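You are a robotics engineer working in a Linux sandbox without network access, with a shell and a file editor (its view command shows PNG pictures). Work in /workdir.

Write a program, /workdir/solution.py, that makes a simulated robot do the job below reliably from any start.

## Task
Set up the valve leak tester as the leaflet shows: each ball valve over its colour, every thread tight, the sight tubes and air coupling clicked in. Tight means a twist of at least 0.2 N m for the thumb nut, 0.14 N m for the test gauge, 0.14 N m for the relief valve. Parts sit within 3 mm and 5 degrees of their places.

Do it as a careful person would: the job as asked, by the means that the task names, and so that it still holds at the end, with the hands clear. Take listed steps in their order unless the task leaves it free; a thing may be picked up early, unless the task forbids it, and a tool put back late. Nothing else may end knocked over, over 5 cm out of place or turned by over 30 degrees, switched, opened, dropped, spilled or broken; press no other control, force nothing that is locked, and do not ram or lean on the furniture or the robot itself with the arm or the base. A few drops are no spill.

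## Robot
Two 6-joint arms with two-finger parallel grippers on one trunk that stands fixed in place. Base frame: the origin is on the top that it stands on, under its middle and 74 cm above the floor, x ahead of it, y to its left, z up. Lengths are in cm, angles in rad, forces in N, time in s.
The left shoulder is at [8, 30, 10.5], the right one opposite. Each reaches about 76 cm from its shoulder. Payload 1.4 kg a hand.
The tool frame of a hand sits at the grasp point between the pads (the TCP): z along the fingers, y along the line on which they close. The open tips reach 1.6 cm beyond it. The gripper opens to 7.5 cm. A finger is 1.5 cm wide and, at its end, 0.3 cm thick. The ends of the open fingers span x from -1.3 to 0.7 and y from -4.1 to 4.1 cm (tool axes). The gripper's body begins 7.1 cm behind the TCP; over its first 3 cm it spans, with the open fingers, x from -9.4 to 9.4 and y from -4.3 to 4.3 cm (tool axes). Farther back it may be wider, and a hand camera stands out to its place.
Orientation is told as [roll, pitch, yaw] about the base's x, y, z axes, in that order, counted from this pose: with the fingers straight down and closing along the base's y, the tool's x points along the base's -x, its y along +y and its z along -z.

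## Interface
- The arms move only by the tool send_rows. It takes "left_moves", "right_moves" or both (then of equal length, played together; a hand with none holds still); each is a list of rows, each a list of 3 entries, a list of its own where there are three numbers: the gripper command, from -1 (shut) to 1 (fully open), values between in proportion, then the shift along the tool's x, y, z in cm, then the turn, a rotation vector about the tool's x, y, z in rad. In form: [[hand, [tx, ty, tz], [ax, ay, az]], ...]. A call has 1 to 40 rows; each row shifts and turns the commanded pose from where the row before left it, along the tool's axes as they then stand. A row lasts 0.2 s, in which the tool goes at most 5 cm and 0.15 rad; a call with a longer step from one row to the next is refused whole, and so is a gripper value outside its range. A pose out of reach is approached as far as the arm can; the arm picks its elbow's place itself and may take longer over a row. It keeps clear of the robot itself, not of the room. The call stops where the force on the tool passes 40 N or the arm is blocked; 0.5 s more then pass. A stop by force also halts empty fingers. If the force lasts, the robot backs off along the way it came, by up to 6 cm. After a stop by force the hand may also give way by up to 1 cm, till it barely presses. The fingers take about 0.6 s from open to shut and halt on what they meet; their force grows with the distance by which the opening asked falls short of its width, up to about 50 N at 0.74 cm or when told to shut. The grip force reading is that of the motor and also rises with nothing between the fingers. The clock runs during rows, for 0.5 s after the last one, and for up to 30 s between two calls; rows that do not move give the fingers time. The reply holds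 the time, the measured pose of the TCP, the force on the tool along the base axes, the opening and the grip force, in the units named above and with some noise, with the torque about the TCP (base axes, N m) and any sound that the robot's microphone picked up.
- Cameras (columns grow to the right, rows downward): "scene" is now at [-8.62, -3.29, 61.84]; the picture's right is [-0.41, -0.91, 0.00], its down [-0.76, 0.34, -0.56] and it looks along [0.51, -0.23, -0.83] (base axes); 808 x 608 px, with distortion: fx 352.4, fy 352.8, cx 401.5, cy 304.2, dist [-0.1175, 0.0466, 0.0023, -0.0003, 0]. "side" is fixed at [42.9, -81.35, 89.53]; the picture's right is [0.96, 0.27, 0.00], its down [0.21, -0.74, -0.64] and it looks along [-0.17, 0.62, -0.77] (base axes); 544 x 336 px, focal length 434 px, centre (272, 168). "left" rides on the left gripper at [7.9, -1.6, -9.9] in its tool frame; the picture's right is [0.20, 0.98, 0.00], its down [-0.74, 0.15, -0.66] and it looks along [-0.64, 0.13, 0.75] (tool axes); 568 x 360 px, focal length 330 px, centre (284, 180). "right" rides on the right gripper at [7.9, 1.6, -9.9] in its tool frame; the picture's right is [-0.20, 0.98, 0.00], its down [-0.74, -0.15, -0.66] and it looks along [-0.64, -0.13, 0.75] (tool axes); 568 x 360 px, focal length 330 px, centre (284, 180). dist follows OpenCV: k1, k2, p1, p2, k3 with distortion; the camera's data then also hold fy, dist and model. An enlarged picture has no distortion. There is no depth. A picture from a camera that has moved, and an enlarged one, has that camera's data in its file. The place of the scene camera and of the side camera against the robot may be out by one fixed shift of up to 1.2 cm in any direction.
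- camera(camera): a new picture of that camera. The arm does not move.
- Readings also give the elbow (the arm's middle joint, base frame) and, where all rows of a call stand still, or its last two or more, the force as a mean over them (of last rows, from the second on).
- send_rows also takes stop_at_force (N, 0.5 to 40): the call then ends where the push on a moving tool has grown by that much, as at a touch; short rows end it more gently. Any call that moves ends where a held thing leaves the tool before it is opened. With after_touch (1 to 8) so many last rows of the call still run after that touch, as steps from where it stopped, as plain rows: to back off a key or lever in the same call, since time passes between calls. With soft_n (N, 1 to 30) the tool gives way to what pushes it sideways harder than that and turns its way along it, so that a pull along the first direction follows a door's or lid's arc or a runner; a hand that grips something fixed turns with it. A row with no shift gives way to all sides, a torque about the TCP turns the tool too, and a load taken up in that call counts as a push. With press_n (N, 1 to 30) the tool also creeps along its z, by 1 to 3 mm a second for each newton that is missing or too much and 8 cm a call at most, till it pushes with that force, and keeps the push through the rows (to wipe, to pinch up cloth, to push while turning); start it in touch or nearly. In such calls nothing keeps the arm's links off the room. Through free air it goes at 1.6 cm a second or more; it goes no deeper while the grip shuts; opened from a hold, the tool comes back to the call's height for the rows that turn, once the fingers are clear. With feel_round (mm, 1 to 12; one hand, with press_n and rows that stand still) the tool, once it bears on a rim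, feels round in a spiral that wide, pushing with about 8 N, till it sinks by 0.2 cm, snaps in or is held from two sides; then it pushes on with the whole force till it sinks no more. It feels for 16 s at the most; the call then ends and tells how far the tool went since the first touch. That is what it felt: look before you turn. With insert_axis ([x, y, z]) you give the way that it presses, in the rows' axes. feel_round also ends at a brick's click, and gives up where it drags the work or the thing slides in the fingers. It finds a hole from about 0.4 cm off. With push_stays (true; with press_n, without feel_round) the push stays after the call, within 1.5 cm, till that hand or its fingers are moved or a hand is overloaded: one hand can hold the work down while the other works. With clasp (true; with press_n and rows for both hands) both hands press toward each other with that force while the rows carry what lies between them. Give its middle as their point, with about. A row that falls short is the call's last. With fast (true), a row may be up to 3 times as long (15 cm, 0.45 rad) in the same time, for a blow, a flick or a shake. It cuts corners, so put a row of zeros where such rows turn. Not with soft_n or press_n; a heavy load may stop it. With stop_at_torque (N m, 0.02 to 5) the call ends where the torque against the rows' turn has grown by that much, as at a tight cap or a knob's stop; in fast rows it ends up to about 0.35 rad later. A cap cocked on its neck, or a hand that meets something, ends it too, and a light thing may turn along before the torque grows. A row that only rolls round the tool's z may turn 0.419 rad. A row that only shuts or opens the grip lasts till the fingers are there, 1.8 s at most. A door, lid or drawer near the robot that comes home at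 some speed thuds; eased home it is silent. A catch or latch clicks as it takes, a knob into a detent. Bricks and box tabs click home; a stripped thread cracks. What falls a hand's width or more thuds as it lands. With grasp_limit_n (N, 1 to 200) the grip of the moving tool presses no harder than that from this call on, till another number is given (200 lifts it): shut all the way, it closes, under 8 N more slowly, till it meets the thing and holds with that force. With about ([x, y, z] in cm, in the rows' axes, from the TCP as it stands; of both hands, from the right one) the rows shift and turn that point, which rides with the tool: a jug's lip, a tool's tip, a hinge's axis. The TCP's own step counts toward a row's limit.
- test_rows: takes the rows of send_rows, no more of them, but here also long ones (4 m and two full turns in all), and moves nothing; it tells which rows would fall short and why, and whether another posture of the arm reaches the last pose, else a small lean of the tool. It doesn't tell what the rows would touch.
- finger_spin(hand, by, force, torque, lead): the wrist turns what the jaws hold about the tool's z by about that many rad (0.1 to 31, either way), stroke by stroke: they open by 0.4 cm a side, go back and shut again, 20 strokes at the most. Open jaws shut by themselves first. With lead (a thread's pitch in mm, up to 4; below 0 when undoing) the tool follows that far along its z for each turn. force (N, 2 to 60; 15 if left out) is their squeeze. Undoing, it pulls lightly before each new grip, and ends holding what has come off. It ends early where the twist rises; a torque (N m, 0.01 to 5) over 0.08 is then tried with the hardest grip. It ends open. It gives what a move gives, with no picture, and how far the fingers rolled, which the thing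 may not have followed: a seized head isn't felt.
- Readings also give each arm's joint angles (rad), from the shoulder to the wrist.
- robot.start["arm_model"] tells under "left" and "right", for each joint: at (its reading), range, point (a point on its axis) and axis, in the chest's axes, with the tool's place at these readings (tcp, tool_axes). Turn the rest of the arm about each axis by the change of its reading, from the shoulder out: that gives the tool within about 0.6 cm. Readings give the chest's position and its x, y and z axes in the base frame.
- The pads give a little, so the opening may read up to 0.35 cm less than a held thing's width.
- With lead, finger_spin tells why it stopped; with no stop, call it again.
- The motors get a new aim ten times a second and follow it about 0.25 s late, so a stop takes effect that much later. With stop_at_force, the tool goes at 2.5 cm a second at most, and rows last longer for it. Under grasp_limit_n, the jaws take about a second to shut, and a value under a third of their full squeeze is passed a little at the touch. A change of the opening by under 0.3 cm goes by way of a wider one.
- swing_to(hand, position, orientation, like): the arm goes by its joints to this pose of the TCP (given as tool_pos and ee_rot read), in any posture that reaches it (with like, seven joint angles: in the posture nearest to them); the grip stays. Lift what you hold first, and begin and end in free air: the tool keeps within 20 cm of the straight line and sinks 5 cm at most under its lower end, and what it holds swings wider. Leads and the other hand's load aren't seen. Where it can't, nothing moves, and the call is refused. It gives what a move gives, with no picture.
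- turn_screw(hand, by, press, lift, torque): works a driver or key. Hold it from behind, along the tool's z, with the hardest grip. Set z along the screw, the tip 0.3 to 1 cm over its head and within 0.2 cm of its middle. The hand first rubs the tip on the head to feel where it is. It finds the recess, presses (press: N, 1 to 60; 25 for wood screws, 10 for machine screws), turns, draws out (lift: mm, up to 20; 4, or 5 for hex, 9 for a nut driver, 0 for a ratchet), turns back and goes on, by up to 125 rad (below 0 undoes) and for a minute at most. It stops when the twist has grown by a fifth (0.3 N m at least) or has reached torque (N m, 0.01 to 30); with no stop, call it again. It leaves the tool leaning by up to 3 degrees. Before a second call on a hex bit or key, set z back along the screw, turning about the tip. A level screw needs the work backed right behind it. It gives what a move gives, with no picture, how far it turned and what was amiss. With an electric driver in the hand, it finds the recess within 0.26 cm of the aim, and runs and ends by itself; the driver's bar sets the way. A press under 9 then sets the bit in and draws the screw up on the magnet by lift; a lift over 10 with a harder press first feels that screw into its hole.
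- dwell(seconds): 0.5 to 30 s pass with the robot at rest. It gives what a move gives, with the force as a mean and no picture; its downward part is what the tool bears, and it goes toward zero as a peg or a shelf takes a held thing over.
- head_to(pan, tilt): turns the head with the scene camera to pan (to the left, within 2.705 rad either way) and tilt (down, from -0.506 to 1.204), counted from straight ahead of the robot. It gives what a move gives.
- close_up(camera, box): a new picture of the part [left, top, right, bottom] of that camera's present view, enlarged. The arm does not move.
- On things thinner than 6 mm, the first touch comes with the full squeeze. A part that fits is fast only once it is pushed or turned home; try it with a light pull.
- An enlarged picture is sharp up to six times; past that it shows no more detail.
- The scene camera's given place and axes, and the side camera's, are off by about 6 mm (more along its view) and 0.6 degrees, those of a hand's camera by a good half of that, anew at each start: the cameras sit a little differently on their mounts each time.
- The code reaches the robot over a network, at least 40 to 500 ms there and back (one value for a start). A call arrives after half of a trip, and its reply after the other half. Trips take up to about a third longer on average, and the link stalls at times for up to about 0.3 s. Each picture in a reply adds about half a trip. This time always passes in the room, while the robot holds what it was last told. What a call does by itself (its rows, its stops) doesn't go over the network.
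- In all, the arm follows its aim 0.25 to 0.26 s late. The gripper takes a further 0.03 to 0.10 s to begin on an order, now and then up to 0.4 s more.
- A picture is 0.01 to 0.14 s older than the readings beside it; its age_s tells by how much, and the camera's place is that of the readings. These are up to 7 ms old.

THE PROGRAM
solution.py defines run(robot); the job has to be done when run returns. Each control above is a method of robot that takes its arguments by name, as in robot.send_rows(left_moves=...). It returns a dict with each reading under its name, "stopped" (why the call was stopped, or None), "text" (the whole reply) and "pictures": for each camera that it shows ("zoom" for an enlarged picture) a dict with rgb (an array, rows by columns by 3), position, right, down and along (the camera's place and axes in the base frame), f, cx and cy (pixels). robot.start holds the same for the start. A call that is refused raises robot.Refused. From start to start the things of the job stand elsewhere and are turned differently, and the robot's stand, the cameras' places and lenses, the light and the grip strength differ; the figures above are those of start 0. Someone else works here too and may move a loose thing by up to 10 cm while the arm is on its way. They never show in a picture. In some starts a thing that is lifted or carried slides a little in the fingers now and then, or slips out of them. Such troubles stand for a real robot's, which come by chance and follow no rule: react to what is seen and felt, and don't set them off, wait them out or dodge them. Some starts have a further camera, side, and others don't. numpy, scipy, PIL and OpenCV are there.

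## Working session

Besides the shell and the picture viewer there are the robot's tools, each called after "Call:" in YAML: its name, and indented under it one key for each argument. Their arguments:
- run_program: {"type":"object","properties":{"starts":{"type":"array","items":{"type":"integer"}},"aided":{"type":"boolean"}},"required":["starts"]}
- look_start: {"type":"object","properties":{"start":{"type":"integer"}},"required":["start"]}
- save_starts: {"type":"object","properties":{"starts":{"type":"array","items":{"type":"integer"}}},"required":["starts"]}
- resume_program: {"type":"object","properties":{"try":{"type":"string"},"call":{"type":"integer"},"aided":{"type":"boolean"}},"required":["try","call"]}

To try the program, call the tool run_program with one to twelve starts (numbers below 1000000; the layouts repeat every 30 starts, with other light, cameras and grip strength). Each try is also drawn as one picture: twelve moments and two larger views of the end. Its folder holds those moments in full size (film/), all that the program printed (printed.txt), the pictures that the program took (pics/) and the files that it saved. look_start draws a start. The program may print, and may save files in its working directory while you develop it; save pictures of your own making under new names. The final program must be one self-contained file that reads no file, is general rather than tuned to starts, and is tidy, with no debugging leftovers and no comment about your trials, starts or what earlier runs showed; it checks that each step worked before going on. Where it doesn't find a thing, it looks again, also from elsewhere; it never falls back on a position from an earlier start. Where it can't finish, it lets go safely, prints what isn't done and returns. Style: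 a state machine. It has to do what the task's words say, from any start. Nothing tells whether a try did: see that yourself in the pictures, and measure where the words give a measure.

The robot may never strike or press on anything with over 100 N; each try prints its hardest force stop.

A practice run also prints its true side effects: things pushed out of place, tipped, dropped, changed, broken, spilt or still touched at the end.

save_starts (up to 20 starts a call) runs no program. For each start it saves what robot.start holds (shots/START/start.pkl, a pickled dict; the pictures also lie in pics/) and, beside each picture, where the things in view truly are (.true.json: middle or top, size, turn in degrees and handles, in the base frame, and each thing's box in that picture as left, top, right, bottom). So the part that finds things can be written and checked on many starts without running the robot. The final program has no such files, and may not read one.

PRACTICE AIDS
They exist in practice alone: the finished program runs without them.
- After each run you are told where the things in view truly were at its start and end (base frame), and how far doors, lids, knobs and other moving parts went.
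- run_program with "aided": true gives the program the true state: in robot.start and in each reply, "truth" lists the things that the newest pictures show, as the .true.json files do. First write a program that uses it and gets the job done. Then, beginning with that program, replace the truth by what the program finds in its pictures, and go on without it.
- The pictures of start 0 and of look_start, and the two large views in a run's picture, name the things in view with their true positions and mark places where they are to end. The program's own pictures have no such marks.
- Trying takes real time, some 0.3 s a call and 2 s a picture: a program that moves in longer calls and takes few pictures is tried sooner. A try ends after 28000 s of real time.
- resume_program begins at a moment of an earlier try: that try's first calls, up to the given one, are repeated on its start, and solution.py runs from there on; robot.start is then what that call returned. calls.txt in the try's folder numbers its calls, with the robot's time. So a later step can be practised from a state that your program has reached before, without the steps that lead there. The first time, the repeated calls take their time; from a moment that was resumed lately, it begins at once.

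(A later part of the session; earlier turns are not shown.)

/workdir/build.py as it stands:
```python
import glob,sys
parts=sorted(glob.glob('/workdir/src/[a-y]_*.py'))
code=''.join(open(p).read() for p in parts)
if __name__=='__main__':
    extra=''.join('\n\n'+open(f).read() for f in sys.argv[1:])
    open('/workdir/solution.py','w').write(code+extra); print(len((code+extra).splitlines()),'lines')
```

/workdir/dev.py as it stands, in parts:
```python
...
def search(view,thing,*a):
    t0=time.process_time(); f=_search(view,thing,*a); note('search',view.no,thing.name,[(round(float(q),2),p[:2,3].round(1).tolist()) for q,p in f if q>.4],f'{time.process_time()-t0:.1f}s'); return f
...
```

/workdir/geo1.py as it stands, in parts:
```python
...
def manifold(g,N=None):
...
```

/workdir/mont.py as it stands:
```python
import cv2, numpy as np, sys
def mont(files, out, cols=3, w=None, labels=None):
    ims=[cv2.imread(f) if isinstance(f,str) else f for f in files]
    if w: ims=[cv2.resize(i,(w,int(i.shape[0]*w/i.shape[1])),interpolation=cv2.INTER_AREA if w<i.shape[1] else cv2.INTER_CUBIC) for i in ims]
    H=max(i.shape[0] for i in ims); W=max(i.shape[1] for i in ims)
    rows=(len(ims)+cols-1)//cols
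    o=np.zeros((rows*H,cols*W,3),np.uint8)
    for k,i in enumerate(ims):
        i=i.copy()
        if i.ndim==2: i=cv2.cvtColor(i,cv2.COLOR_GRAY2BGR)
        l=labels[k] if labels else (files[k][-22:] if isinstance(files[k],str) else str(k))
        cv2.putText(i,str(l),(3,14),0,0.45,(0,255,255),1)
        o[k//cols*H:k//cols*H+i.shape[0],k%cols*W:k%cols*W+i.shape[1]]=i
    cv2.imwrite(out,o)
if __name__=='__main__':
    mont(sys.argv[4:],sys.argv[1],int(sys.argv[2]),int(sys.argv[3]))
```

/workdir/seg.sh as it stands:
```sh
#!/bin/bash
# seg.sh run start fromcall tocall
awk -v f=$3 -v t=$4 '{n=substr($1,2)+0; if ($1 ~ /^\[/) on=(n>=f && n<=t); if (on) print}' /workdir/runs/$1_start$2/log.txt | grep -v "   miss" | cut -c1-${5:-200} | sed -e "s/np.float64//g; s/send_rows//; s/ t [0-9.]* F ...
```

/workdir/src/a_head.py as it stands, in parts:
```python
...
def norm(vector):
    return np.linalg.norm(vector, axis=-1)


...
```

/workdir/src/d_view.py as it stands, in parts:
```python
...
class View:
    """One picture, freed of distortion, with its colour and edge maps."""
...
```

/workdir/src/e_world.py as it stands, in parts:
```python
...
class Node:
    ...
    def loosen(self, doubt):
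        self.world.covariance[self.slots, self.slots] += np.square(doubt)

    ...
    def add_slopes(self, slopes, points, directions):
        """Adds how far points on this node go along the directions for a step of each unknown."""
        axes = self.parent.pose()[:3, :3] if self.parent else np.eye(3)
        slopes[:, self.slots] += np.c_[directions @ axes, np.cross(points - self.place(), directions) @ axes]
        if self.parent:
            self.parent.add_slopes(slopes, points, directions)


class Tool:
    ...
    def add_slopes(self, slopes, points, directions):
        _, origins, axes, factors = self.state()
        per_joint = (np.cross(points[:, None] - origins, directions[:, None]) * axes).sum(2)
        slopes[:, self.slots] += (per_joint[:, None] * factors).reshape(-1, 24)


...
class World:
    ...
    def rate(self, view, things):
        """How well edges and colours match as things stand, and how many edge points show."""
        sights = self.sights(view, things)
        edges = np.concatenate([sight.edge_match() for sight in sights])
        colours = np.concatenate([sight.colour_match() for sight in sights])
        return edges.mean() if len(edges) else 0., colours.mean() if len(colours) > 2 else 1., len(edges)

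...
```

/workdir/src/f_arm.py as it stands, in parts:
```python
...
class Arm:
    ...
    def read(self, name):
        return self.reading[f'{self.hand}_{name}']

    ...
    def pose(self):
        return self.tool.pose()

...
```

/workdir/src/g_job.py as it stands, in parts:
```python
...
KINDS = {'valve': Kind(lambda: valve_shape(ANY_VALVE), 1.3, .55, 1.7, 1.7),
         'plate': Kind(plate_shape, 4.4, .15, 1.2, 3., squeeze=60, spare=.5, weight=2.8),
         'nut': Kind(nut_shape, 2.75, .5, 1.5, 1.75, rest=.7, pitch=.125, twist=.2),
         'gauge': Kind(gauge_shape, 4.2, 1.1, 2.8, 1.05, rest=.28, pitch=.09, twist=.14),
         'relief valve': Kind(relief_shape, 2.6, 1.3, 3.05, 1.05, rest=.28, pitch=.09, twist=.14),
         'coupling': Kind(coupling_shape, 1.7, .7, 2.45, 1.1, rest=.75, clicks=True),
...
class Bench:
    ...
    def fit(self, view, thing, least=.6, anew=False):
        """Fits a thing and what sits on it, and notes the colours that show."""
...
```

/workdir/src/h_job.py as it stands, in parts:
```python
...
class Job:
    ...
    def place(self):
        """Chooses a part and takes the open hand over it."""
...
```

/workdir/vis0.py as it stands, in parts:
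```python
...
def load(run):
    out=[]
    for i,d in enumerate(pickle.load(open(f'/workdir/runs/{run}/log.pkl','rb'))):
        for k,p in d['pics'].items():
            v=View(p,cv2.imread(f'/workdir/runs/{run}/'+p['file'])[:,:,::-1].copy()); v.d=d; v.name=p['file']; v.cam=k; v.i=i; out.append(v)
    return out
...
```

```bash
cd /workdir; ./seg.sh 023 9 571 592 150 | grep -v "fit\|TRUTH"; ./seg.sh 023 0 985 1007 150 | grep -v "TRUTH"; ./seg.sh 023 0 1092 1102 150 | grep -v "TRUTH"
```

```text
571 4 F [-1.2, -1.3, -0.9] M [0.04, 0.02, -0.04] o 1.940 30.800
571 STATE insert sight tube 1
572 4 F [0.9, 3.1, 12.1] M [-0.07, 0.06, 0.0] o 1.940 30.700
572 OFF 0.601 [-0.233 -0.256 1.23 ] lean 0.003 held [-0.115 -0.006 4.513]
573 4 F [1.4, 0.2, 13.1] M [-0.01, 0.05, 0.04] o 1.940 30.500
573 OFF 0.430 [-0.327 -0.218 1.19 ] lean 0.004 held [-0.115 -0.006 4.513]
574 4 F [-0.3, -0.7, 15.0] M [-0.03, 0.06, 0.01] o 1.940 30.900
575 4 F [-0.2, 1.0, 16.1] M [0.0, 0.05, -0.02] o 1.940 30.600
575 OFF 0.352 [-0.273 -0.288 1.122] lean 0.007 held [-0.115 -0.006 4.513]
576 4 F [-2.0, 0.4, 17.8] M [0.02, -0.01, 0.0] o 1.940 30.200
577 5 F [-1.4, -1.9, 19.8] M [-0.01, 0.03, 0.02] o 1.940 30.300
577 OFF 0.210 [-0.618 -0.432 0.999] lean 0.005 held [-0.115 -0.006 4.513]
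577 SETBACK Setback('the tube does not go in') ['insert:1670']
577 STATE recover sight tube 1
577 
577 checkpoint recover
578 dwell {'seconds': 0.5} F [-0.5, -1.4, 18.9] M [0.03, 0.01, 0.03] o 1.940 30.400
579 swing_to F [-3.4, -2.0, 8.8] M [0.04, 0.05, 0.0] o 1.940 30.200
580 4 F [-0.8, 0.9, -2.9] M [0.01, -0.06, -0.03] o 1.940 30.400
581 STATE carry sight tube 1
582 9 F [0.6, 0.7, 1.8] M [0.03, 0.06, 0.04] o 1.940 30.400
584 4 F [2.5, 2.5, 0.3] M [-0.02, 0.04, -0.02] o 1.940 30.500
584 OFF 1.750 [-0.045 -0.049 1.875] lean 0.002 held [-0.422 -0.013 4.417]
586 4 F [-0.6, -0.7, 0.6] M [0.03, 0.01, -0.02] o 1.940 30.300
586 STATE insert sight tube 1
587 4 F [0.9, 1.8, 0.9] M [-0.01, 0.03, 0.03] o 1.940 30.400
587 OFF 0.616 [0.063 -0.041 0.804] lean 0.004 held [-0.412 -0.018 4.409]
588 4 F [0.4, 1.2, 3.1] M [-0.03, 0.01, -0.01] o 1.940 30.800
588 OFF 0.100 [-0.004 0.008 0.272] lean 0.004 held [-0.412 -0.018 4.409]
588 STATE click sight tube 1
589 4 F [-1.3, -0.3, 9.2] M [-0.04, 0.21, 0.01] o 1.940 30.900 heard: snap
590 4 F [2.3, 2.8, 4.2] M [-0.02, 0.08, -0.02] o 1.940 31.000
591 3 F [0.6, -0.1, -3.5] M [0.08, 0.02, -0.01] o 1.960 30.300 heard: pop
591 OFF 0.500 [-0.117 -0.017 0.638] lean 0.005 held [-0.412 -0.018 4.409]
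591 SETBACK Setback('the tube has not clicked in') ['click:1682']
591 STATE recover sight tube 1
591 
591 checkpoint recover
592 dwell {'seconds': 0.5} F [0.3, 0.5, -2.2] M [0.06, -0.03, -0.01] o 1.960 31.100
985 4 F [-6.7, 0.5, -0.1] M [-0.02, 0.02, 0.02] o 3.070 0.100
986 5 F [-0.6, 0.1, -1.0] M [0.06, -0.03, -0.04] o 3.070 0.100
987 1 {'lim': 30.0} F [-8.5, 0.8, -0.4] M [-0.04, -0.05, 0.01] o 1.700 29.300
988 7 F [-7.1, 0.8, -1.3] M [0.01, -0.08, 0.0] o 1.700 29.300
989 fit 235 coupling 1 0.000 rate [0.54 0.17 60. ] moved [0. 0. 0.] 0.0s
989 fit 235 coupling 1 0.610 rate [0.54 0.17 60. ] moved [0. 0. 0.] 0.0s
989 fit 235 coupling 1 0.000 rate [0.54 0.17 60. ] moved [0. 0. 0.] 0.0s
989 fit 235 manifold 12 0.000 rate [0. 1. 0.] moved [0. 0. 0.] 0.0s
989 SETBACK Setback('the coupling is not seen in the fingers') ['pick_up:1640', 'look_at_held:1522']
989 STATE recover air coupling
989 
989 checkpoint recover
990 dwell {'seconds': 0.5} F [-7.0, 1.6, -1.5] M [0.04, -0.07, 0.01] o 1.700 29.400
991 swing_to F [-7.8, 1.5, -1.6] M [0.03, -0.08, 0.0] o 1.700 29.500
992 5 F [-2.6, 0.5, -1.3] M [0.06, -0.04, 0.05] o 1.700 29.400
993 fit 236 coupling 1 0.640 rate [0.51 0.18 60. ] moved [0. 0. 0.] 0.0s
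993 fit 236 coupling 1 0.660 rate [0.51 0.18 60. ] moved [0. 0. 0.] 0.1s
993 fit 236 coupling 1 0.640 rate [0.64 0.74 58. ] moved [0.27 -0.12 -0.21] 0.1s
993 fit 236 manifold 12 0.000 rate [0. 1. 0.] moved [0. 0. 0.] 0.0s
993 STATE carry air coupling
994 23 F [-0.3, 0.2, 1.4] M [-0.04, 0.04, -0.04] o 1.700 29.600
995 fit 237 coupling 1 0.650 rate [0.63 0.81 56. ] moved [0. 0. 0.] 0.0s
995 fit 237 coupling 1 0.590 rate [0.63 0.81 56. ] moved [0. 0. 0.] 0.0s
995 fit 237 coupling 1 0.650 rate [0.65 0.83 54. ] moved [0.05 0.01 -0. ] 0.0s
995 fit 237 manifold 12 0.640 rate [0.64 0.94 313. ] moved [0.1 0.12 -0.02] 0.1s
996 3 F [-0.5, -0.4, 0.9] M [-0.03, 0.08, 0.04] o 1.700 29.700
996 OFF 1.550 [-0.046 -0.15 1.204] lean 0.012 held [0.142 -0.041 2.297]
997 fit 238 coupling 1 0.630 rate [0.61 0.88 55. ] moved [0. 0. 0.] 0.0s
997 fit 238 coupling 1 0.650 rate [0.61 0.88 55. ] moved [0. 0. 0.] 0.0s
997 fit 238 coupling 1 0.630 rate [0.63 0.83 54. ] moved [0.04 0.01 -0. ] 0.0s
997 fit 238 manifold 12 0.630 rate [0.63 0.91 319. ] moved [0.08 -0.08 -0.02] 0.1s
998 4 F [1.9, 0.1, -0.2] M [0.03, 0.05, 0.02] o 1.700 29.200
999 4 F [-1.0, 0.2, -1.5] M [-0.01, -0.02, -0.05] o 1.700 29.200
999 STATE insert air coupling
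1000 4 F [-0.2, -0.4, 2.5] M [-0.02, 0.08, 0.01] o 1.700 29.200
1000 OFF 0.723 [0.073 0.01 0.825] lean 0.005 held [0.107 -0.042 2.325]
1000 STATE click air coupling
1001 4 F [-0.3, -0.6, 8.9] M [-0.01, 0.01, 0.02] o 1.700 29.900
1002 4 F [-0.6, -1.1, 15.1] M [-0.01, -0.02, 0.0] o 1.700 29.300
1003 4 F [-1.0, -0.4, 19.8] M [0.03, -0.13, 0.0] o 1.700 29.100
1004 4 F [2.2, 1.2, 24.4] M [-0.01, -0.14, 0.01] o 1.700 28.900
1005 7 F [-1.6, -0.4, 0.2] M [-0.03, 0.04, 0.01] o 1.700 29.100
1006 3 F [-0.3, -0.3, -0.2] M [-0.05, 0.07, -0.03] o 1.700 29.500
1006 OFF 0.500 [0.595 0.185 0.966] lean 0.027 held [0.107 -0.042 2.325]
1006 SETBACK Setback('the coupling has not clicked in') ['click:1682']
1006 STATE recover air coupling
1006 
1006 checkpoint recover
1007 dwell {'seconds': 0.5} F [0.8, 1.0, 1.5] M [-0.04, 0.05, -0.01] o 1.700 29.600
1092 4 F [-0.2, 0.1, 3.1] M [-0.01, 0.07, -0.02] o 1.700 29.400
1092 OFF 0.557 [0.231 0.029 0.844] lean 0.008 held [0.071 -0.036 2.37 ]
1092 STATE click air coupling
1093 4 F [1.7, -0.6, 6.7] M [0.04, -0.01, 0.07] o 1.700 29.600
1094 4 F [0.8, 0.8, 9.9] M [0.02, -0.16, 0.01] o 1.700 29.700
1095 4 F [2.5, 0.1, 14.9] M [0.11, -0.1, 0.03] o 1.700 29.500 heard: snap
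1096 4 F [3.2, 0.1, -2.9] M [0.08, -0.02, 0.06] o 1.700 28.900
1097 4 F [2.2, 2.2, -9.5] M [-0.03, -0.11, 0.04] o 1.700 29.400
1097 OFF 0.500 [0.501 0.144 -0.028] lean 0.011 held [0.071 -0.036 2.37 ]
1098 4 F [6.5, 3.0, -2.3] M [-0.05, 0.05, 0.05] o 1.700 29.500
1098 OFF 0.100 [0.403 0.141 -0.109] lean 0.012 held [0.071 -0.036 2.37 ]
1098 STATE let_go air coupling
1099 1 F [0.3, -0.2, -0.4] M [-0.03, 0.04, -0.01] o 3.100 0.100
1100 5 F [-0.5, 0.6, -1.1] M [0.0, -0.05, -0.01] o 3.100 0.000
1101 fit 257 manifold 13 0.710 rate [0.71 0.99 302. ] moved [0.04 0.07 -0.01] 0.2s
1101 SEATED 0.061 [8.425 6.396 0.061] 0.019
1101 STATE place sight tube 1
1102 15 F [-0.5, 0.4, 0.4] M [-0.03, 0.03, -0.06] o 3.100 0.000
```

```bash
cd /workdir; ./seg.sh 023 2 149 160 220 | grep -v "TRUTH"; grep -h "search.*nut" runs/023_start2/log.txt | head -4;  ./seg.sh 023 3 160 204 200 | grep -v "TRUTH\|checkpoint"; grep -h TRUTH runs/023_start3/log.txt | head -6 | grep -o "^\[[0-9]*\|('thumb nut[^)]*)" | tr '\n' ' '
```

```text
149 fit 60 manifold 8 0.830 rate [0.83 0.93 370. ] moved [-0. -0.04 -0.03] 0.2s
149 SEATED 0.016 [-0.001 0.016 0.316] 0.003
149 STATE place thumb nut 1
149 checkpoint place
150 30 F [4.0, 3.9, 1.1] M [-0.02, 0.07, -0.02] o 4.190 0.100
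151 fit 61 nut 1 0.000 rate [0.02 0. 58. ] moved [0. 0. 0.] 0.1s
151 STATE look_for thumb nut 1
151 
151 checkpoint look_for
152 search 62 nut [(0.98, [42.9, 56.8]), (0.86, [41.4, 63.7]), (0.47, [40.5, 56.5])] 0.0s
152 fit 62 nut 1 0.870 rate [0.87 1. 46. ] moved [0.55 0.41 -0.13] 0.1s
152 SETBACK Setback('the nut was not where it had been seen') ['look_for:1740']
152 STATE recover thumb nut 1
152 
152 checkpoint recover
153 dwell {'seconds': 0.5} F [3.9, 3.7, 1.1] M [-0.03, 0.02, -0.02] o 4.190 0.000
154 1 F [3.4, 3.9, 0.9] M [-0.01, 0.03, -0.03] o 4.190 0.000
155 swing_to F [5.2, 4.5, 1.2] M [-0.07, 0.03, -0.02] o 4.190 0.000
156 6 F [2.1, 0.7, -0.3] M [-0.02, -0.04, 0.03] o 4.190 0.100
156 STATE place thumb nut 1
157 15 F [3.2, 2.9, 0.1] M [0.0, 0.07, -0.03] o 4.190 0.000
158 fit 63 nut 1 0.840 rate [0.84 1. 58. ] moved [0.01 0.12 -0.18] 0.1s
158 STATE pick_up thumb nut 1
159 7 F [2.2, 1.0, 1.0] M [-0.05, -0.02, 0.03] o 4.190 0.100
160 fit 64 nut 1 0.860 rate [0.86 1. 58. ] moved [-0.13 0.15 -0.11] 0.1s
[6 0] search 1 nut [(0.76, [38.4, 11.8]), (0.47, [40.5, 13.0]), (0.46, [28.5, -21.8]), (0.44, [24.3, -18.8])] 0.0s
[6 0] search 1 nut [(0.76, [38.4, 11.8]), (0.47, [40.5, 13.0]), (0.46, [28.5, -21.8]), (0.44, [24.3, -18.8])] 0.0s
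[14 27] search 10 nut [] 0.0s
[14 27] search 10 nut [] 0.0s
160 12 F [-1.0, -0.3, -1.6] M [0.05, 0.0, 0.02] o 4.170 0.100
161 search 70 nut [(0.98, [32.0, 63.9]), (0.54, [31.7, 61.5])] 0.0s
162 search 71 nut [(0.79, [34.4, 12.3]), (0.53, [34.4, 52.5]), (0.45, [32.3, 11.1])] 0.0s
163 16 F [0.6, -1.1, -0.4] M [0.03, -0.01, -0.03] o 4.170 0.000
164 search 72 nut [] 0.0s
165 search 73 nut [(0.99, [34.7, 52.5]), (0.79, [34.4, 12.3]), (0.45, [32.3, 11.1]), (0.42, [33.5, 50.4])] 0.0s
166 fit 74 nut 1 0.910 rate [0.91 1. 42. ] moved [0.33 0.18 -0. ] 0.2s
166 SETBACK Setback('the nut was not where it had been seen') ['look_for:1740']
166 STATE recover thumb nut 1
166 
167 dwell {'seconds': 0.5} F [0.6, -0.8, -1.3] M [0.05, 0.01, -0.04] o 4.170 0.100
168 1 F [1.7, -1.0, -1.6] M [-0.04, 0.0, -0.02] o 4.170 0.100
169 swing_to F [0.9, -2.6, -2.9] M [0.01, -0.01, 0.0] o 4.170 0.000
170 6 F [-0.3, -0.2, -0.7] M [0.0, -0.02, 0.02] o 4.170 0.200
170 STATE place thumb nut 1
171 18 F [0.3, 0.3, 1.0] M [-0.02, 0.03, -0.01] o 4.170 0.000
172 fit 75 nut 1 0.000 rate [0.24 1. 58. ] moved [0. 0. 0.] 0.0s
172 STATE look_for thumb nut 1
172 
173 search 76 nut [(0.96, [35.3, 52.2]), (0.82, [32.6, 63.9]), (0.52, [32.9, 61.5])] 0.0s
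173 fit 76 nut 1 0.000 rate [0.27 1. 58. ] moved [0. 0. 0.] 0.1s
174 search 77 nut [(0.95, [35.0, 52.5]), (0.79, [34.4, 12.3]), (0.45, [32.3, 11.1]), (0.45, [32.9, 51.3])] 0.0s
175 fit 78 nut 1 0.000 rate [0.26 1. 23. ] moved [0. 0. 0.] 0.0s
176 14 F [0.7, 1.9, 1.2] M [0.02, -0.01, 0.04] o 4.170 0.000
177 search 79 nut [(0.97, [32.3, 64.5]), (0.52, [30.2, 63.3])] 0.0s
178 search 80 nut [(0.99, [34.7, 52.2]), (0.79, [34.4, 12.3]), (0.45, [32.3, 11.1]), (0.44, [35.9, 54.3])] 0.0s
179 fit 81 nut 1 0.920 rate [0.91 1. 31. ] moved [0.33 0.49 -0. ] 0.1s
179 SETBACK Setback('the nut was not where it had been seen') ['look_for:1740']
179 STATE recover thumb nut 1
179 
180 dwell {'seconds': 0.5} F [1.5, 2.5, 1.8] M [0.05, 0.03, 0.03] o 4.170 0.100
181 1 F [1.8, 2.5, 0.6] M [0.05, 0.03, 0.02] o 4.170 0.100
182 swing_to F [1.1, 2.3, 1.9] M [0.0, 0.05, 0.06] o 4.170 0.000
183 6 F [1.0, -0.4, -2.0] M [0.0, 0.06, 0.01] o 4.170 0.000
183 STATE place thumb nut 1
184 16 F [0.7, 0.8, 2.0] M [-0.01, 0.01, -0.03] o 4.170 0.100
185 fit 82 nut 1 0.640 rate [0.64 1. 58. ] moved [0.04 -0.23 -0.2 ] 0.0s
185 STATE pick_up thumb nut 1
186 6 F [-0.4, 1.1, 1.3] M [0.0, 0.03, -0.02] o 4.170 0.000
187 fit 83 nut 1 0.000 rate [0.49 1. 58. ] moved [0. 0. 0.] 0.1s
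187 SETBACK Setback('the nut has moved') ['pick_up:1631']
187 STATE recover thumb nut 1
187 
188 dwell {'seconds': 0.5} F [-0.2, 0.4, 1.4] M [-0.02, 0.04, 0.02] o 4.170 0.100
189 1 F [-0.1, -0.1, 0.5] M [0.0, 0.06, -0.01] o 4.170 0.100
190 swing_to F [0.6, 1.1, 1.1] M [-0.01, 0.07, -0.03] o 4.170 0.100
191 5 F [-1.4, 0.0, -2.2] M [0.02, -0.03, 0.01] o 4.170 0.000
191 STATE place thumb nut 1
192 5 F [-1.8, -2.1, 0.7] M [0.0, -0.01, 0.02] o 4.170 0.100
193 fit 84 nut 1 0.620 rate [0.62 1. 58. ] moved [-0.11 -0.01 -0.09] 0.0s
193 STATE pick_up thumb nut 1
194 6 F [-0.5, -0.8, 1.6] M [-0.04, 0.02, -0.02] o 4.170 0.100
195 fit 85 nut 1 0.000 rate [0.37 1. 58. ] moved [0. 0. 0.] 0.0s
195 SETBACK Setback('the nut has moved') ['pick_up:1631']
195 STATE recover thumb nut 1
195 
196 dwell {'seconds': 0.5} F [0.2, 0.2, 0.8] M [-0.03, 0.03, -0.02] o 4.170 0.000
197 1 F [0.1, -0.3, 0.9] M [-0.04, 0.01, 0.0] o 4.170 0.000
198 swing_to F [0.6, -0.2, 1.4] M [0.0, 0.02, -0.01] o 4.170 0.000
199 5 F [-0.4, -0.1, -2.3] M [-0.01, -0.04, 0.0] o 4.170 0.100
199 STATE place thumb nut 1
200 5 F [-0.1, 0.4, 1.3] M [0.01, 0.09, 0.05] o 4.170 0.100
201 fit 86 nut 1 0.660 rate [0.66 1. 58. ] moved [-0.01 0. -0.21] 0.0s
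201 STATE pick_up thumb nut 1
202 7 F [1.3, -0.3, 2.1] M [-0.03, 0.01, -0.02] o 4.170 0.000
203 fit 87 nut 1 0.640 rate [0.64 1. 58. ] moved [-0.05 0.09 -0.13] 0.1s
204 7 F [2.7, 2.3, -0.5] M [0.01, 0.01, -0.04] o 4.170 0.100
[149 ('thumb nut', [31.3, 64.9, 0.8], 141.0, 0) ('thumb nut', [34.1, 53.0, 0.8], -171.0, 0) [166 ('thumb nut', [31.3, 64.9, 0.8], 141.0, 0) ('thumb nut', [34.1, 53.0, 0.8], -171.0, 0) [172 ('thumb nut', [31.3, 64.9, 0.8], 141.0, 0) ('thumb nut', [34.1, 53.0, 0.8], -171.0, 0) [179 ('thumb nut', [31.3, 64.9, 0.8], 141.0, 0) ('thumb nut', [34.1, 53.0, 0.8], -171.0, 0) [187 ('thumb nut', [31.3, 64.9, 0.8], 141.0, 0) ('thumb nut', [34.1, 53.0, 0.8], -171.0, 0) [195 ('thumb nut', [31.3, 64.9, 0.8], 141.0, 0) ('thumb nut', [34.1, 53.0, 0.8], -171.0, 0) 
```

```bash
cd /workdir; ./seg.sh 023 3 148 158 200 | grep -v "TRUTH\|checkpoint"; ./seg.sh 023 3 0 22 150 | grep "fit"; cd runs/023_start3; python3 ../../mont.py /workdir/tmp/m.png 3 560 v067.jpg v075.jpg v076.jpg v082.jpg v083.jpg v087.jpg
```

```text
148 15 F [-0.3, -0.7, 0.8] M [-0.04, 0.02, -0.05] o 4.170 0.000
149 fit 61 nut 1 0.000 rate [0.19 1. 58. ] moved [0. 0. 0.] 0.1s
149 STATE look_for thumb nut 1
149 
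150 search 62 nut [(0.95, [35.3, 52.2]), (0.81, [32.6, 63.9]), (0.51, [33.8, 61.8])] 0.0s
150 fit 62 nut 1 0.000 rate [0.22 1. 58. ] moved [0. 0. 0.] 0.1s
151 search 63 nut [(0.95, [35.0, 52.5]), (0.79, [34.4, 12.3]), (0.45, [32.3, 11.1]), (0.45, [32.9, 51.3])] 0.0s
152 fit 64 nut 1 0.000 rate [0.29 1. 24. ] moved [0. 0. 0.] 0.0s
153 14 F [1.3, 0.7, 0.2] M [0.04, -0.02, 0.03] o 4.170 0.100
154 search 65 nut [(0.94, [32.0, 64.5]), (0.46, [30.8, 62.4])] 0.0s
155 search 66 nut [(0.98, [34.7, 52.2]), (0.79, [34.4, 12.3]), (0.46, [32.3, 11.1]), (0.43, [35.9, 54.3])] 0.0s
156 fit 67 nut 1 0.000 rate [0.14 1. 28. ] moved [0. 0. 0.] 0.1s
157 20 F [-1.1, 2.6, -2.1] M [-0.07, 0.02, -0.05] o 4.170 0.000
158 search 68 nut [(0.8, [34.1, 10.8]), (0.51, [31.7, 11.1])] 0.0s
2 fit 2 plate 1 0.870 rate [0.87 1. 217. ] moved [1.08 3.88 -0.41] 0.5s
3 fit 3 valve tray 7 0.900 rate [0.9 0.99 444. ] moved [-0.08 0.14 0.18] 1.2s
4 fit 4 tube tray 7 0.890 rate [0.89 0.93 638. ] moved [0.07 -0.15 0.17] 1.4s
4 search 1 fitting tray [(0.86, [32.5, 6.8])] 0.2s
5 fit 5 fitting tray 4 0.840 rate [0.84 0.93 281. ] moved [0.2 -0.08 -0.05] 0.9s
6 fit 6 nut 1 0.890 rate [0.89 1. 58. ] moved [0.11 0.32 -0.01] 0.2s
10 fit 8 manifold 1 0.840 rate [0.54 1. 292. ] moved [0. 0. 0.] 0.7s
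10 fit 8 manifold 1 0.000 rate [0.31 0.67 232. ] moved [0. 0. 0.] 0.5s
10 fit 8 manifold 1 0.840 rate [0.84 1. 292. ] moved [0.13 0.19 -0.06] 0.5s
11 fit 9 nut 1 0.910 rate [0.91 1. 29. ] moved [0.38 0.51 0. ] 0.2s
13 fit 10 manifold 1 0.850 rate [0.85 1. 268. ] moved [-0.82 -0.09 -0.2 ] 0.6s
15 fit 11 manifold 1 0.840 rate [0.84 1. 214. ] moved [0.19 0.12 0.03] 0.1s
17 fit 12 manifold 1 0.830 rate [0.83 1. 211. ] moved [-0.04 -0.05 -0.01] 0.1s
19 fit 13 manifold 1 0.750 rate [0.75 1. 140. ] moved [-0.12 0.23 -0.03] 0.1s
21 fit 14 valve tray 7 0.890 rate [0.89 1. 319. ] moved [-0.5 0.26 0.4 ] 0.2s
```

View /workdir/tmp/m.png

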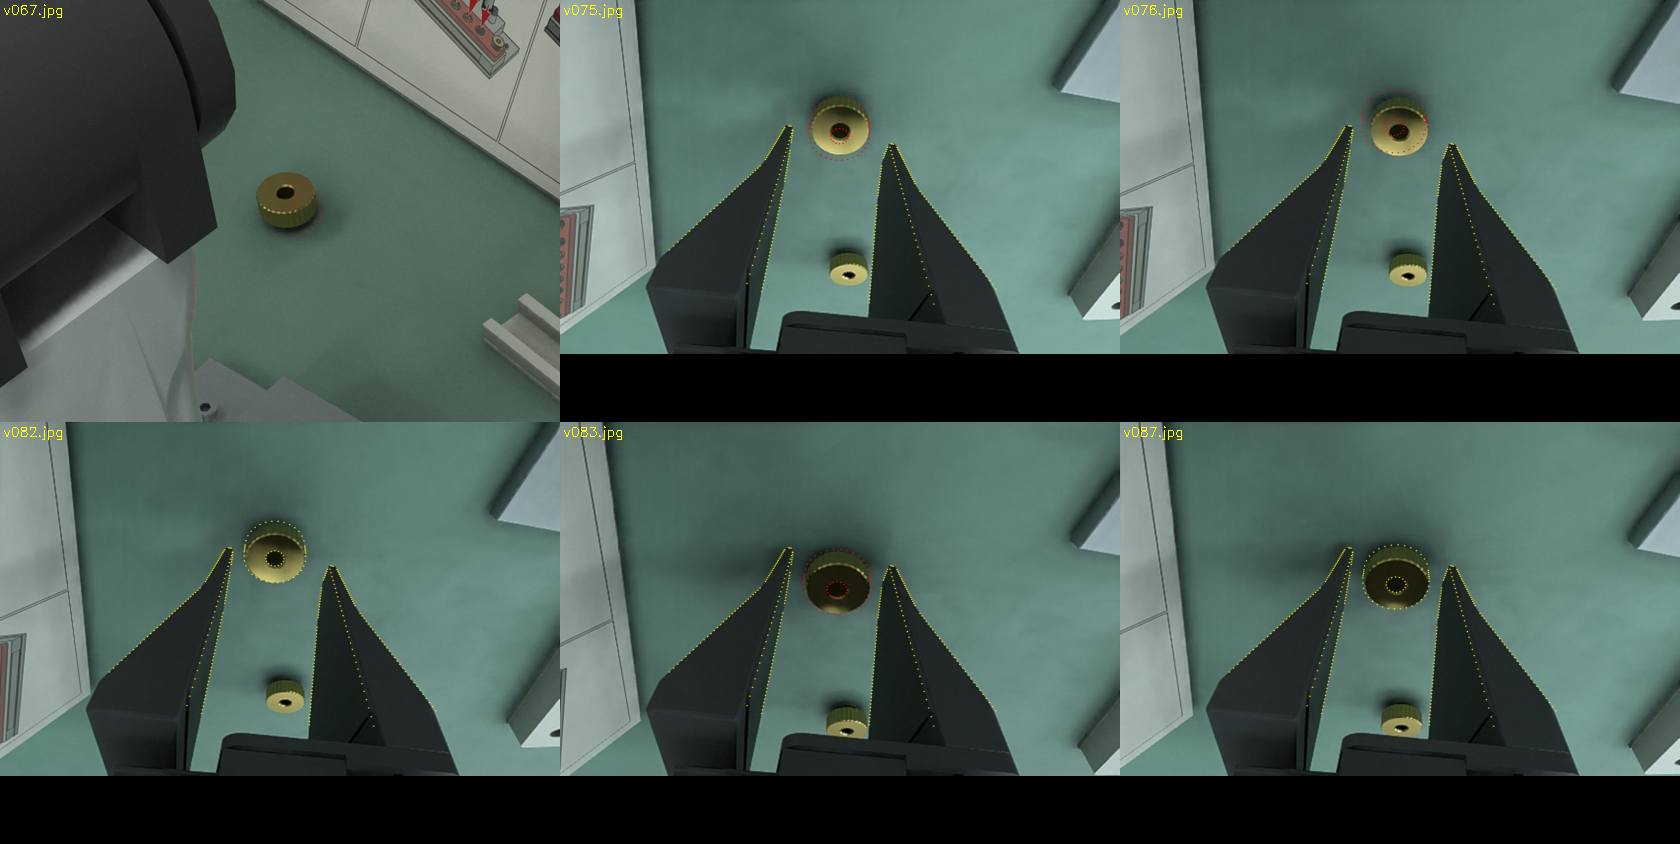

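```bash
cd /workdir; cat off.py; ls runs/023_start3/fail*
```

```text
# offline helpers: import build code + dev, load checkpoints and pictures
import build, json, cv2, numpy as np, pickle, os, sys, glob
os.chdir('/workdir/tmp')
exec(build.code); exec(open('/workdir/dev.py').read())
def pic(path):
    d=json.load(open(path[:-4]+'.json')); d['rgb']=cv2.imread(path)[:,:,::-1].copy(); return d
runs/023_start3/fail_056_manif.pkl
runs/023_start3/fail_061_nut.pkl
runs/023_start3/fail_062_nut.pkl
runs/023_start3/fail_067_nut.pkl
runs/023_start3/fail_075_nut.pkl
runs/023_start3/fail_076_nut.pkl
runs/023_start3/fail_083_nut.pkl
runs/023_start3/fail_085_nut.pkl
runs/023_start3/fail_165_fitti.pkl
runs/023_start3/fail_166_fitti.pkl
runs/023_start3/fail_183_fitti.pkl
runs/023_start3/fail_200_fitti.pkl
runs/023_start3/fail_217_fitti.pkl
runs/023_start3/fail_234_fitti.pkl
runs/023_start3/fail_251_fitti.pkl
runs/023_start3/fail_268_fitti.pkl
```

```bash
cd /workdir; cat >> off.py <<'E'
def load_fail(path):
    u=pickle.Unpickler(open(path,'rb')); u.persistent_load=lambda k: None if k=='robot' else KINDS[k[6:]] if k[:4]=='kind' else globals()[k[6:]]
    job,picture,eye,mat,things=u.load(); return job,View(picture,mat,eye),things
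def sd_rel(job,node,eye):
    o=[]
    for d in np.eye(3):
        s=np.zeros((1,len(job.world.step))); p=node.place()[None]; node.add_slopes(s,p,d[None]); eye.add_slopes(s,p,-d[None]); o.append(np.sqrt(s@job.world.covariance@s.T)[0,0])
    return np.array(o)
E
cat > t9.py <<'E'
exec(open('off.py').read())
for n in ('061','075','083','085'):
    job,v,things=load_fail(f'/workdir/runs/023_start3/fail_{n}_nut.pkl'); t=things[0]
    print(n,t.place(),'sd',sd_rel(job,t,v.eye),'tool',job.arm.pose()[:3,3]); 
    if n=='061': print(job.arm.tool.errors, job.bench.manifold.pose(), job.arm.camera.local-job.arm.given_mount)
    t.loosen((.5,.5,1,0,0,0)); q=job.world.fit(v,things,.3); print('  ',q,t.place(),sd_rel(job,t,v.eye))
E
python3 t9.py
```

```text
061 [35.072 52.694 -0.   ] sd [0.158 0.158 0.099] tool [35.032 52.559  3.957]
[[-0.007  0.016 -0.014 -0.02  -0.007 -0.023]
 [ 0.     0.01   0.003  0.004  0.007  0.   ]
 [-0.002  0.    -0.    -0.001 -0.001 -0.   ]
 [-0.     0.     0.    -0.     0.    -0.   ]] [[-0.01   1.     0.006 16.524]
 [-1.    -0.01   0.001 33.87 ]
 [ 0.001 -0.006  1.     2.786]
 [ 0.     0.     0.     1.   ]] [[ 0.001 -0.003  0.003  0.226]
 [-0.     0.001 -0.001 -0.01 ]
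 [ 0.     0.003  0.003 -0.041]
 [ 0.     0.     0.     0.   ]]
   0.8750558582601007 [34.978 52.936 -0.898] [0.015 0.056 0.087]
075 [35.071 52.694 -0.001] sd [0.158 0.158 0.099] tool [35.093 52.717  4.001]
   0.8848684108780479 [34.995 52.937 -0.847] [0.015 0.055 0.087]
083 [35.126 52.633 -0.008] sd [0.114 0.121 0.074] tool [35.069 52.44   1.959]
   0.8665764480158814 [34.996 53.127 -0.668] [0.015 0.053 0.069]
085 [35.069 52.644 -0.011] sd [0.115 0.125 0.076] tool [35.024 52.576  2.274]
   0.8568543732939935 [34.998 53.091 -0.686] [0.014 0.054 0.072]
```

```bash
cd /workdir; ./seg.sh 023 3 634 650 200 | grep -v "TRUTH\|checkpoint"; grep -h TRUTH runs/023_start3/log.txt | tail -1 | grep -o "('\(relief\|air\)[^)]*)"; cd runs/023_start3; ls v16* v18*; python3 ../../mont.py /workdir/tmp/m.png 3 560 v164.jpg v165.jpg v166.jpg ../023_start2/v117.jpg ../023_start2/v118.jpg ../023_start0/v237.jpg
```

```text
634 swing_to F [-0.8, -0.2, 1.3] M [-0.04, 0.03, 0.01] o 3.980 0.300
635 6 F [-0.8, 0.0, -1.6] M [-0.04, -0.03, -0.01] o 3.980 0.100
635 STATE place relief valve
636 5 F [1.5, 0.2, 1.2] M [-0.04, 0.03, -0.06] o 3.980 0.200
637 fit 166 fitting tray 3 0.000 rate [0.21 0.38 188. ] moved [0. 0. 0.] 0.1s
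637 STATE look_for relief valve
637 
638 search 167 fitting tray [(0.44, [30.1, 6.8])] 0.4s
639 search 168 fitting tray [(0.56, [20.9, 8.0]), (0.51, [29.3, 6.4]), (0.45, [18.5, 9.2])] 0.3s
640 23 F [0.9, 2.3, 2.0] M [0.08, 0.0, 0.06] o 3.980 0.100
641 search 169 fitting tray [] 0.2s
642 search 170 fitting tray [(0.56, [20.9, 8.4]), (0.51, [29.3, 6.4]), (0.45, [18.5, 9.2]), (0.44, [21.3, 6.0])] 0.4s
643 20 F [-0.5, 1.3, -1.3] M [-0.06, 0.03, -0.01] o 3.980 0.100
644 search 171 fitting tray [(0.46, [21.7, 8.8])] 0.4s
645 search 172 fitting tray [(0.56, [20.9, 8.4]), (0.51, [29.3, 6.4]), (0.45, [18.5, 9.2]), (0.43, [21.3, 6.0])] 0.2s
646 12 F [0.5, 0.6, 1.1] M [0.04, 0.04, 0.04] o 3.980 0.100
647 search 173 fitting tray [] 0.3s
648 search 174 fitting tray [(0.56, [20.9, 8.0]), (0.51, [29.3, 6.4]), (0.45, [18.5, 9.2])] 0.3s
649 16 F [1.5, -0.6, -0.8] M [-0.02, -0.08, 0.01] o 3.980 0.100
650 search 175 fitting tray [] 0.4s
v160.jpg
v161.jpg
v162.jpg
v163.jpg
v164.jpg
v165.jpg
v166.jpg
v167.jpg
v169.jpg
v181.jpg
v183.jpg
v184.jpg
v186.jpg
v188.jpg
```

View /workdir/tmp/m.png

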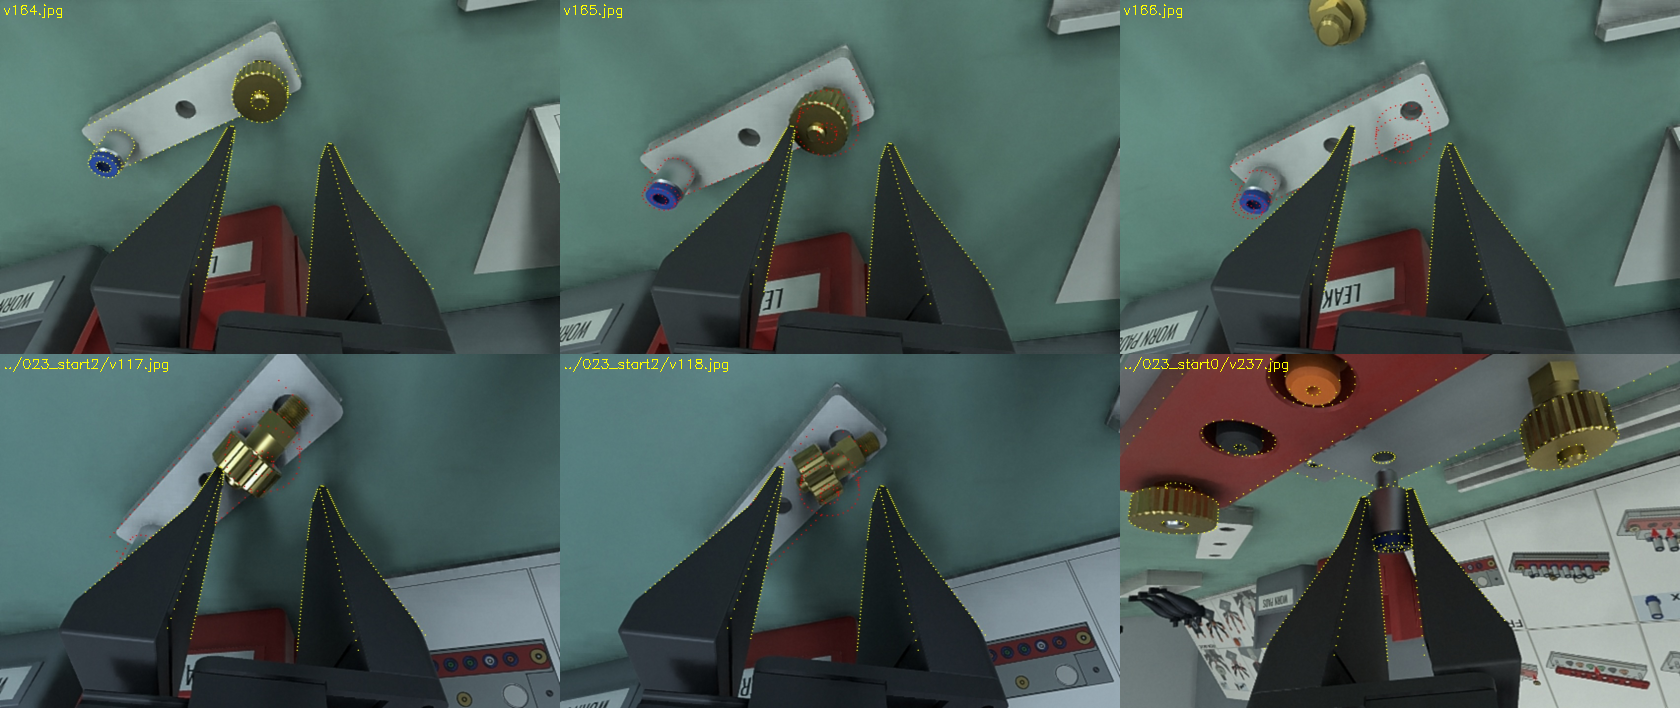

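```bash
cd /workdir; cat > slides.py <<'E'
import re,sys,numpy as np,glob
for f in sorted(glob.glob(f'/workdir/runs/{sys.argv[1]}_start*/log.txt')):
    o=[];q={}
    for l in open(f):
        if 'STATE' in l: st=l.split()[3]
        m=re.search(r'^\[(\d+).*fit \d+ (valve|plate|nut|gauge|relief valve|coupling|tube) 1 (\S+) rate.*moved \[(.*?)\]',l)
        if m and st in('carry','pick_up','insert'):
            v=np.array(m[4].split(),float); q.setdefault(m[2],[]).append(float(m[3]))
            if np.linalg.norm(v)>float(sys.argv[2]): o.append(f'{m[1]}{st[:4]}-{m[2][:4]}:{v.round(1).tolist()}')
    print(f.split('/')[-2],{k[:4]:(min(v),round(float(np.median(v)),2)) for k,v in q.items()},' '.join(o[:30]))
E
python3 slides.py 023 .25;  awk '{n=substr($1,2)+0; if (n>=999 && n<=1006 || n>=1092 && n<=1098) print}' runs/023_start0/log.txt | grep "miss" | cut -c1-150; ./seg.sh 023 4 234 240 150 | grep -v TRUTH; grep -h TRUTH runs/023_start4/log.txt | head -3 | grep -o "^\[[0-9]*\|('thumb nut[^)]*)" | tr '\n' ' '
```

```text
023_start0 {'valv': (0.72, 0.83), 'plat': (0.83, 0.86), 'nut': (0.77, 0.84), 'gaug': (0.9, 0.9), 'reli': (0.75, 0.76), 'coup': (0.0, 0.66), 'tube': (0.81, 0.84)} 
023_start1 {'valv': (0.82, 0.86), 'plat': (0.81, 0.85), 'nut': (0.85, 0.87), 'gaug': (0.93, 0.95), 'reli': (0.78, 0.8), 'coup': (0.77, 0.82), 'tube': (0.84, 0.87)} 
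023_start2 {'valv': (0.82, 0.86), 'plat': (0.85, 0.87), 'nut': (0.82, 0.85), 'gaug': (0.91, 0.92)} 
023_start3 {'valv': (0.76, 0.83), 'plat': (0.75, 0.88), 'nut': (0.0, 0.85), 'gaug': (0.72, 0.93)} 207pick-nut:[-0.0, 0.4, -0.4] 284pick-nut:[-0.1, 0.1, -0.2] 561carr-gaug:[0.0, 0.0, -0.3]
023_start4 {'valv': (0.79, 0.85), 'plat': (0.82, 0.83), 'nut': (0.83, 0.86), 'gaug': (0.89, 0.93), 'reli': (0.78, 0.8), 'coup': (0.78, 0.8), 'tube': (0.83, 0.85)} 
023_start9 {'valv': (0.72, 0.77), 'plat': (0.79, 0.81), 'nut': (0.72, 0.78), 'gaug': (0.87, 0.87), 'reli': (0.72, 0.75), 'coup': (0.63, 0.72), 'tube': (0.72, 0.78)} 
[999 2199]    miss [0.23 0.05 0.12] deg [ 0.1 -0.   0.3] lag [ -3 -13 -13   4   2   7] at [ 42.4 -19.6   6.2]
[1000 2200]    miss [0.07 0.01 0.1 ] deg [-0.2 -0.2 -0.1] lag [ 1 13  7 -9 -3 -6] at [ 42.2 -19.7   5.5]
[1001 2202]    miss [-0.19  0.01 -0.19] deg [-0.1  0.4  0. ] lag [ -1  12   3 -10  -2  -5] at [ 42.1 -19.6   5.3]
[1002 2204]    miss [-0.1  -0.11 -0.12] deg [-0.1  0.4 -0.1] lag [  1  10   4 -13  -2  -5] at [ 42.  -19.8   5.2]
[1003 2205]    miss [-0.24 -0.07 -0.47] deg [-0.3  0.9 -0. ] lag [  1   1   3 -10  -2  -5] at [ 41.7 -19.8   4.7]
[1004 2207]    miss [-0.23 -0.11 -0.3 ] deg [-0.1  0.5 -0.1] lag [ 2 -1 -3 -5 -2 -5] at [ 41.5 -19.9   4.4]
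[1005 2209]    miss [0.82 0.3  1.04] deg [ 0.6 -2.3 -0.2] lag [-1 14  8 14  2 -1] at [ 42.3 -19.6   5.4]
[1006 2211]    miss [0.58 0.18 0.46] deg [ 0.  -1.5  0.4] lag [-8 15 10 11 10  6] at [ 42.7 -19.5   5.6]
[1092 2343]    miss [0.23 0.03 0.28] deg [ 0.1 -0.5 -0. ] lag [  4  11  13 -13  -7   7] at [ 42.3 -19.6   5.5]
[1093 2345]    miss [ 0.07  0.12 -0.53] deg [-0.2 -0.   0.2] lag [ 0 -1  4  7 -4  5] at [ 42.4 -19.5   4.9]
[1094 2346]    miss [-0.28 -0.09 -0.4 ] deg [-0.2  0.6  0.1] lag [ 0 -3 -4 12 -4  4] at [ 42.1 -19.6   4.5]
[1095 2348]    miss [-0.03  0.03 -0.36] deg [-0.2  0.3  0. ] lag [ -2 -12  -7  20  -3   4] at [ 42.1 -19.6   4.2]
[1096 2350]    miss [0.4  0.08 0.34] deg [ 0.2 -1.  -0.1] lag [-2 -9 -4 33 -1  4] at [ 42.5 -19.5   4.5]
[1097 2351]    miss [ 0.5   0.14 -0.53] deg [ 0.1 -0.6  0. ] lag [ -6 -31 -20  43   9  -9] at [ 42.6 -19.5   4.6]
[1098 2353]    miss [ 0.4   0.14 -0.21] deg [ 0.4 -0.5 -0.2] lag [ -4 -24   5  30   5  -3] at [ 42.5 -19.5   4.5]
234 18 F [1.5, 2.6, 0.0] M [0.01, 0.02, -0.05] o 4.180 0.000
235 fit 83 manifold 9 0.870 rate [0.87 1. 192. ] moved [-0.01 -0.04 -0.01] 0.1s
235 SEATED 0.003 [-13.833 -0.022 1.503] 0.009
235 STATE place thumb nut 2
236 36 F [0.3, 1.3, 1.2] M [-0.04, 0.06, 0.04] o 4.180 0.000
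237 fit 84 nut 1 0.000 rate [0.06 0. 58. ] moved [0. 0. 0.] 0.1s
237 STATE look_for thumb nut 2
237 
237 checkpoint look_for
238 search 85 nut [(0.85, [34.1, 69.6])] 0.0s
238 fit 85 nut 1 0.780 rate [0.78 1. 58. ] moved [-0.06 0.09 -0.13] 0.1s
238 SETBACK Setback('the nut was not where it had been seen') ['look_for:1740']
238 STATE recover thumb nut 2
238 
238 checkpoint recover
239 dwell {'seconds': 0.5} F [0.5, -0.1, 1.3] M [0.03, 0.04, -0.03] o 4.180 0.100
240 1 F [1.3, -0.3, 2.5] M [-0.03, 0.03, 0.05] o 4.180 0.100
[150 ('thumb nut', [33.5, 64.2, 0.8], -166.0, 0) ('thumb nut', [28.8, 54.7, 0.8], 158.0, 0) [237 ('thumb nut', [32.4, 69.9, 0.8], -165.0, 0) ('thumb nut', [25.7, 47.8, 5.1], 73.0, 0) [238 ('thumb nut', [32.4, 69.9, 0.8], -165.0, 0) ('thumb nut', [25.7, 47.8, 5.1], 73.0, 0) 
```

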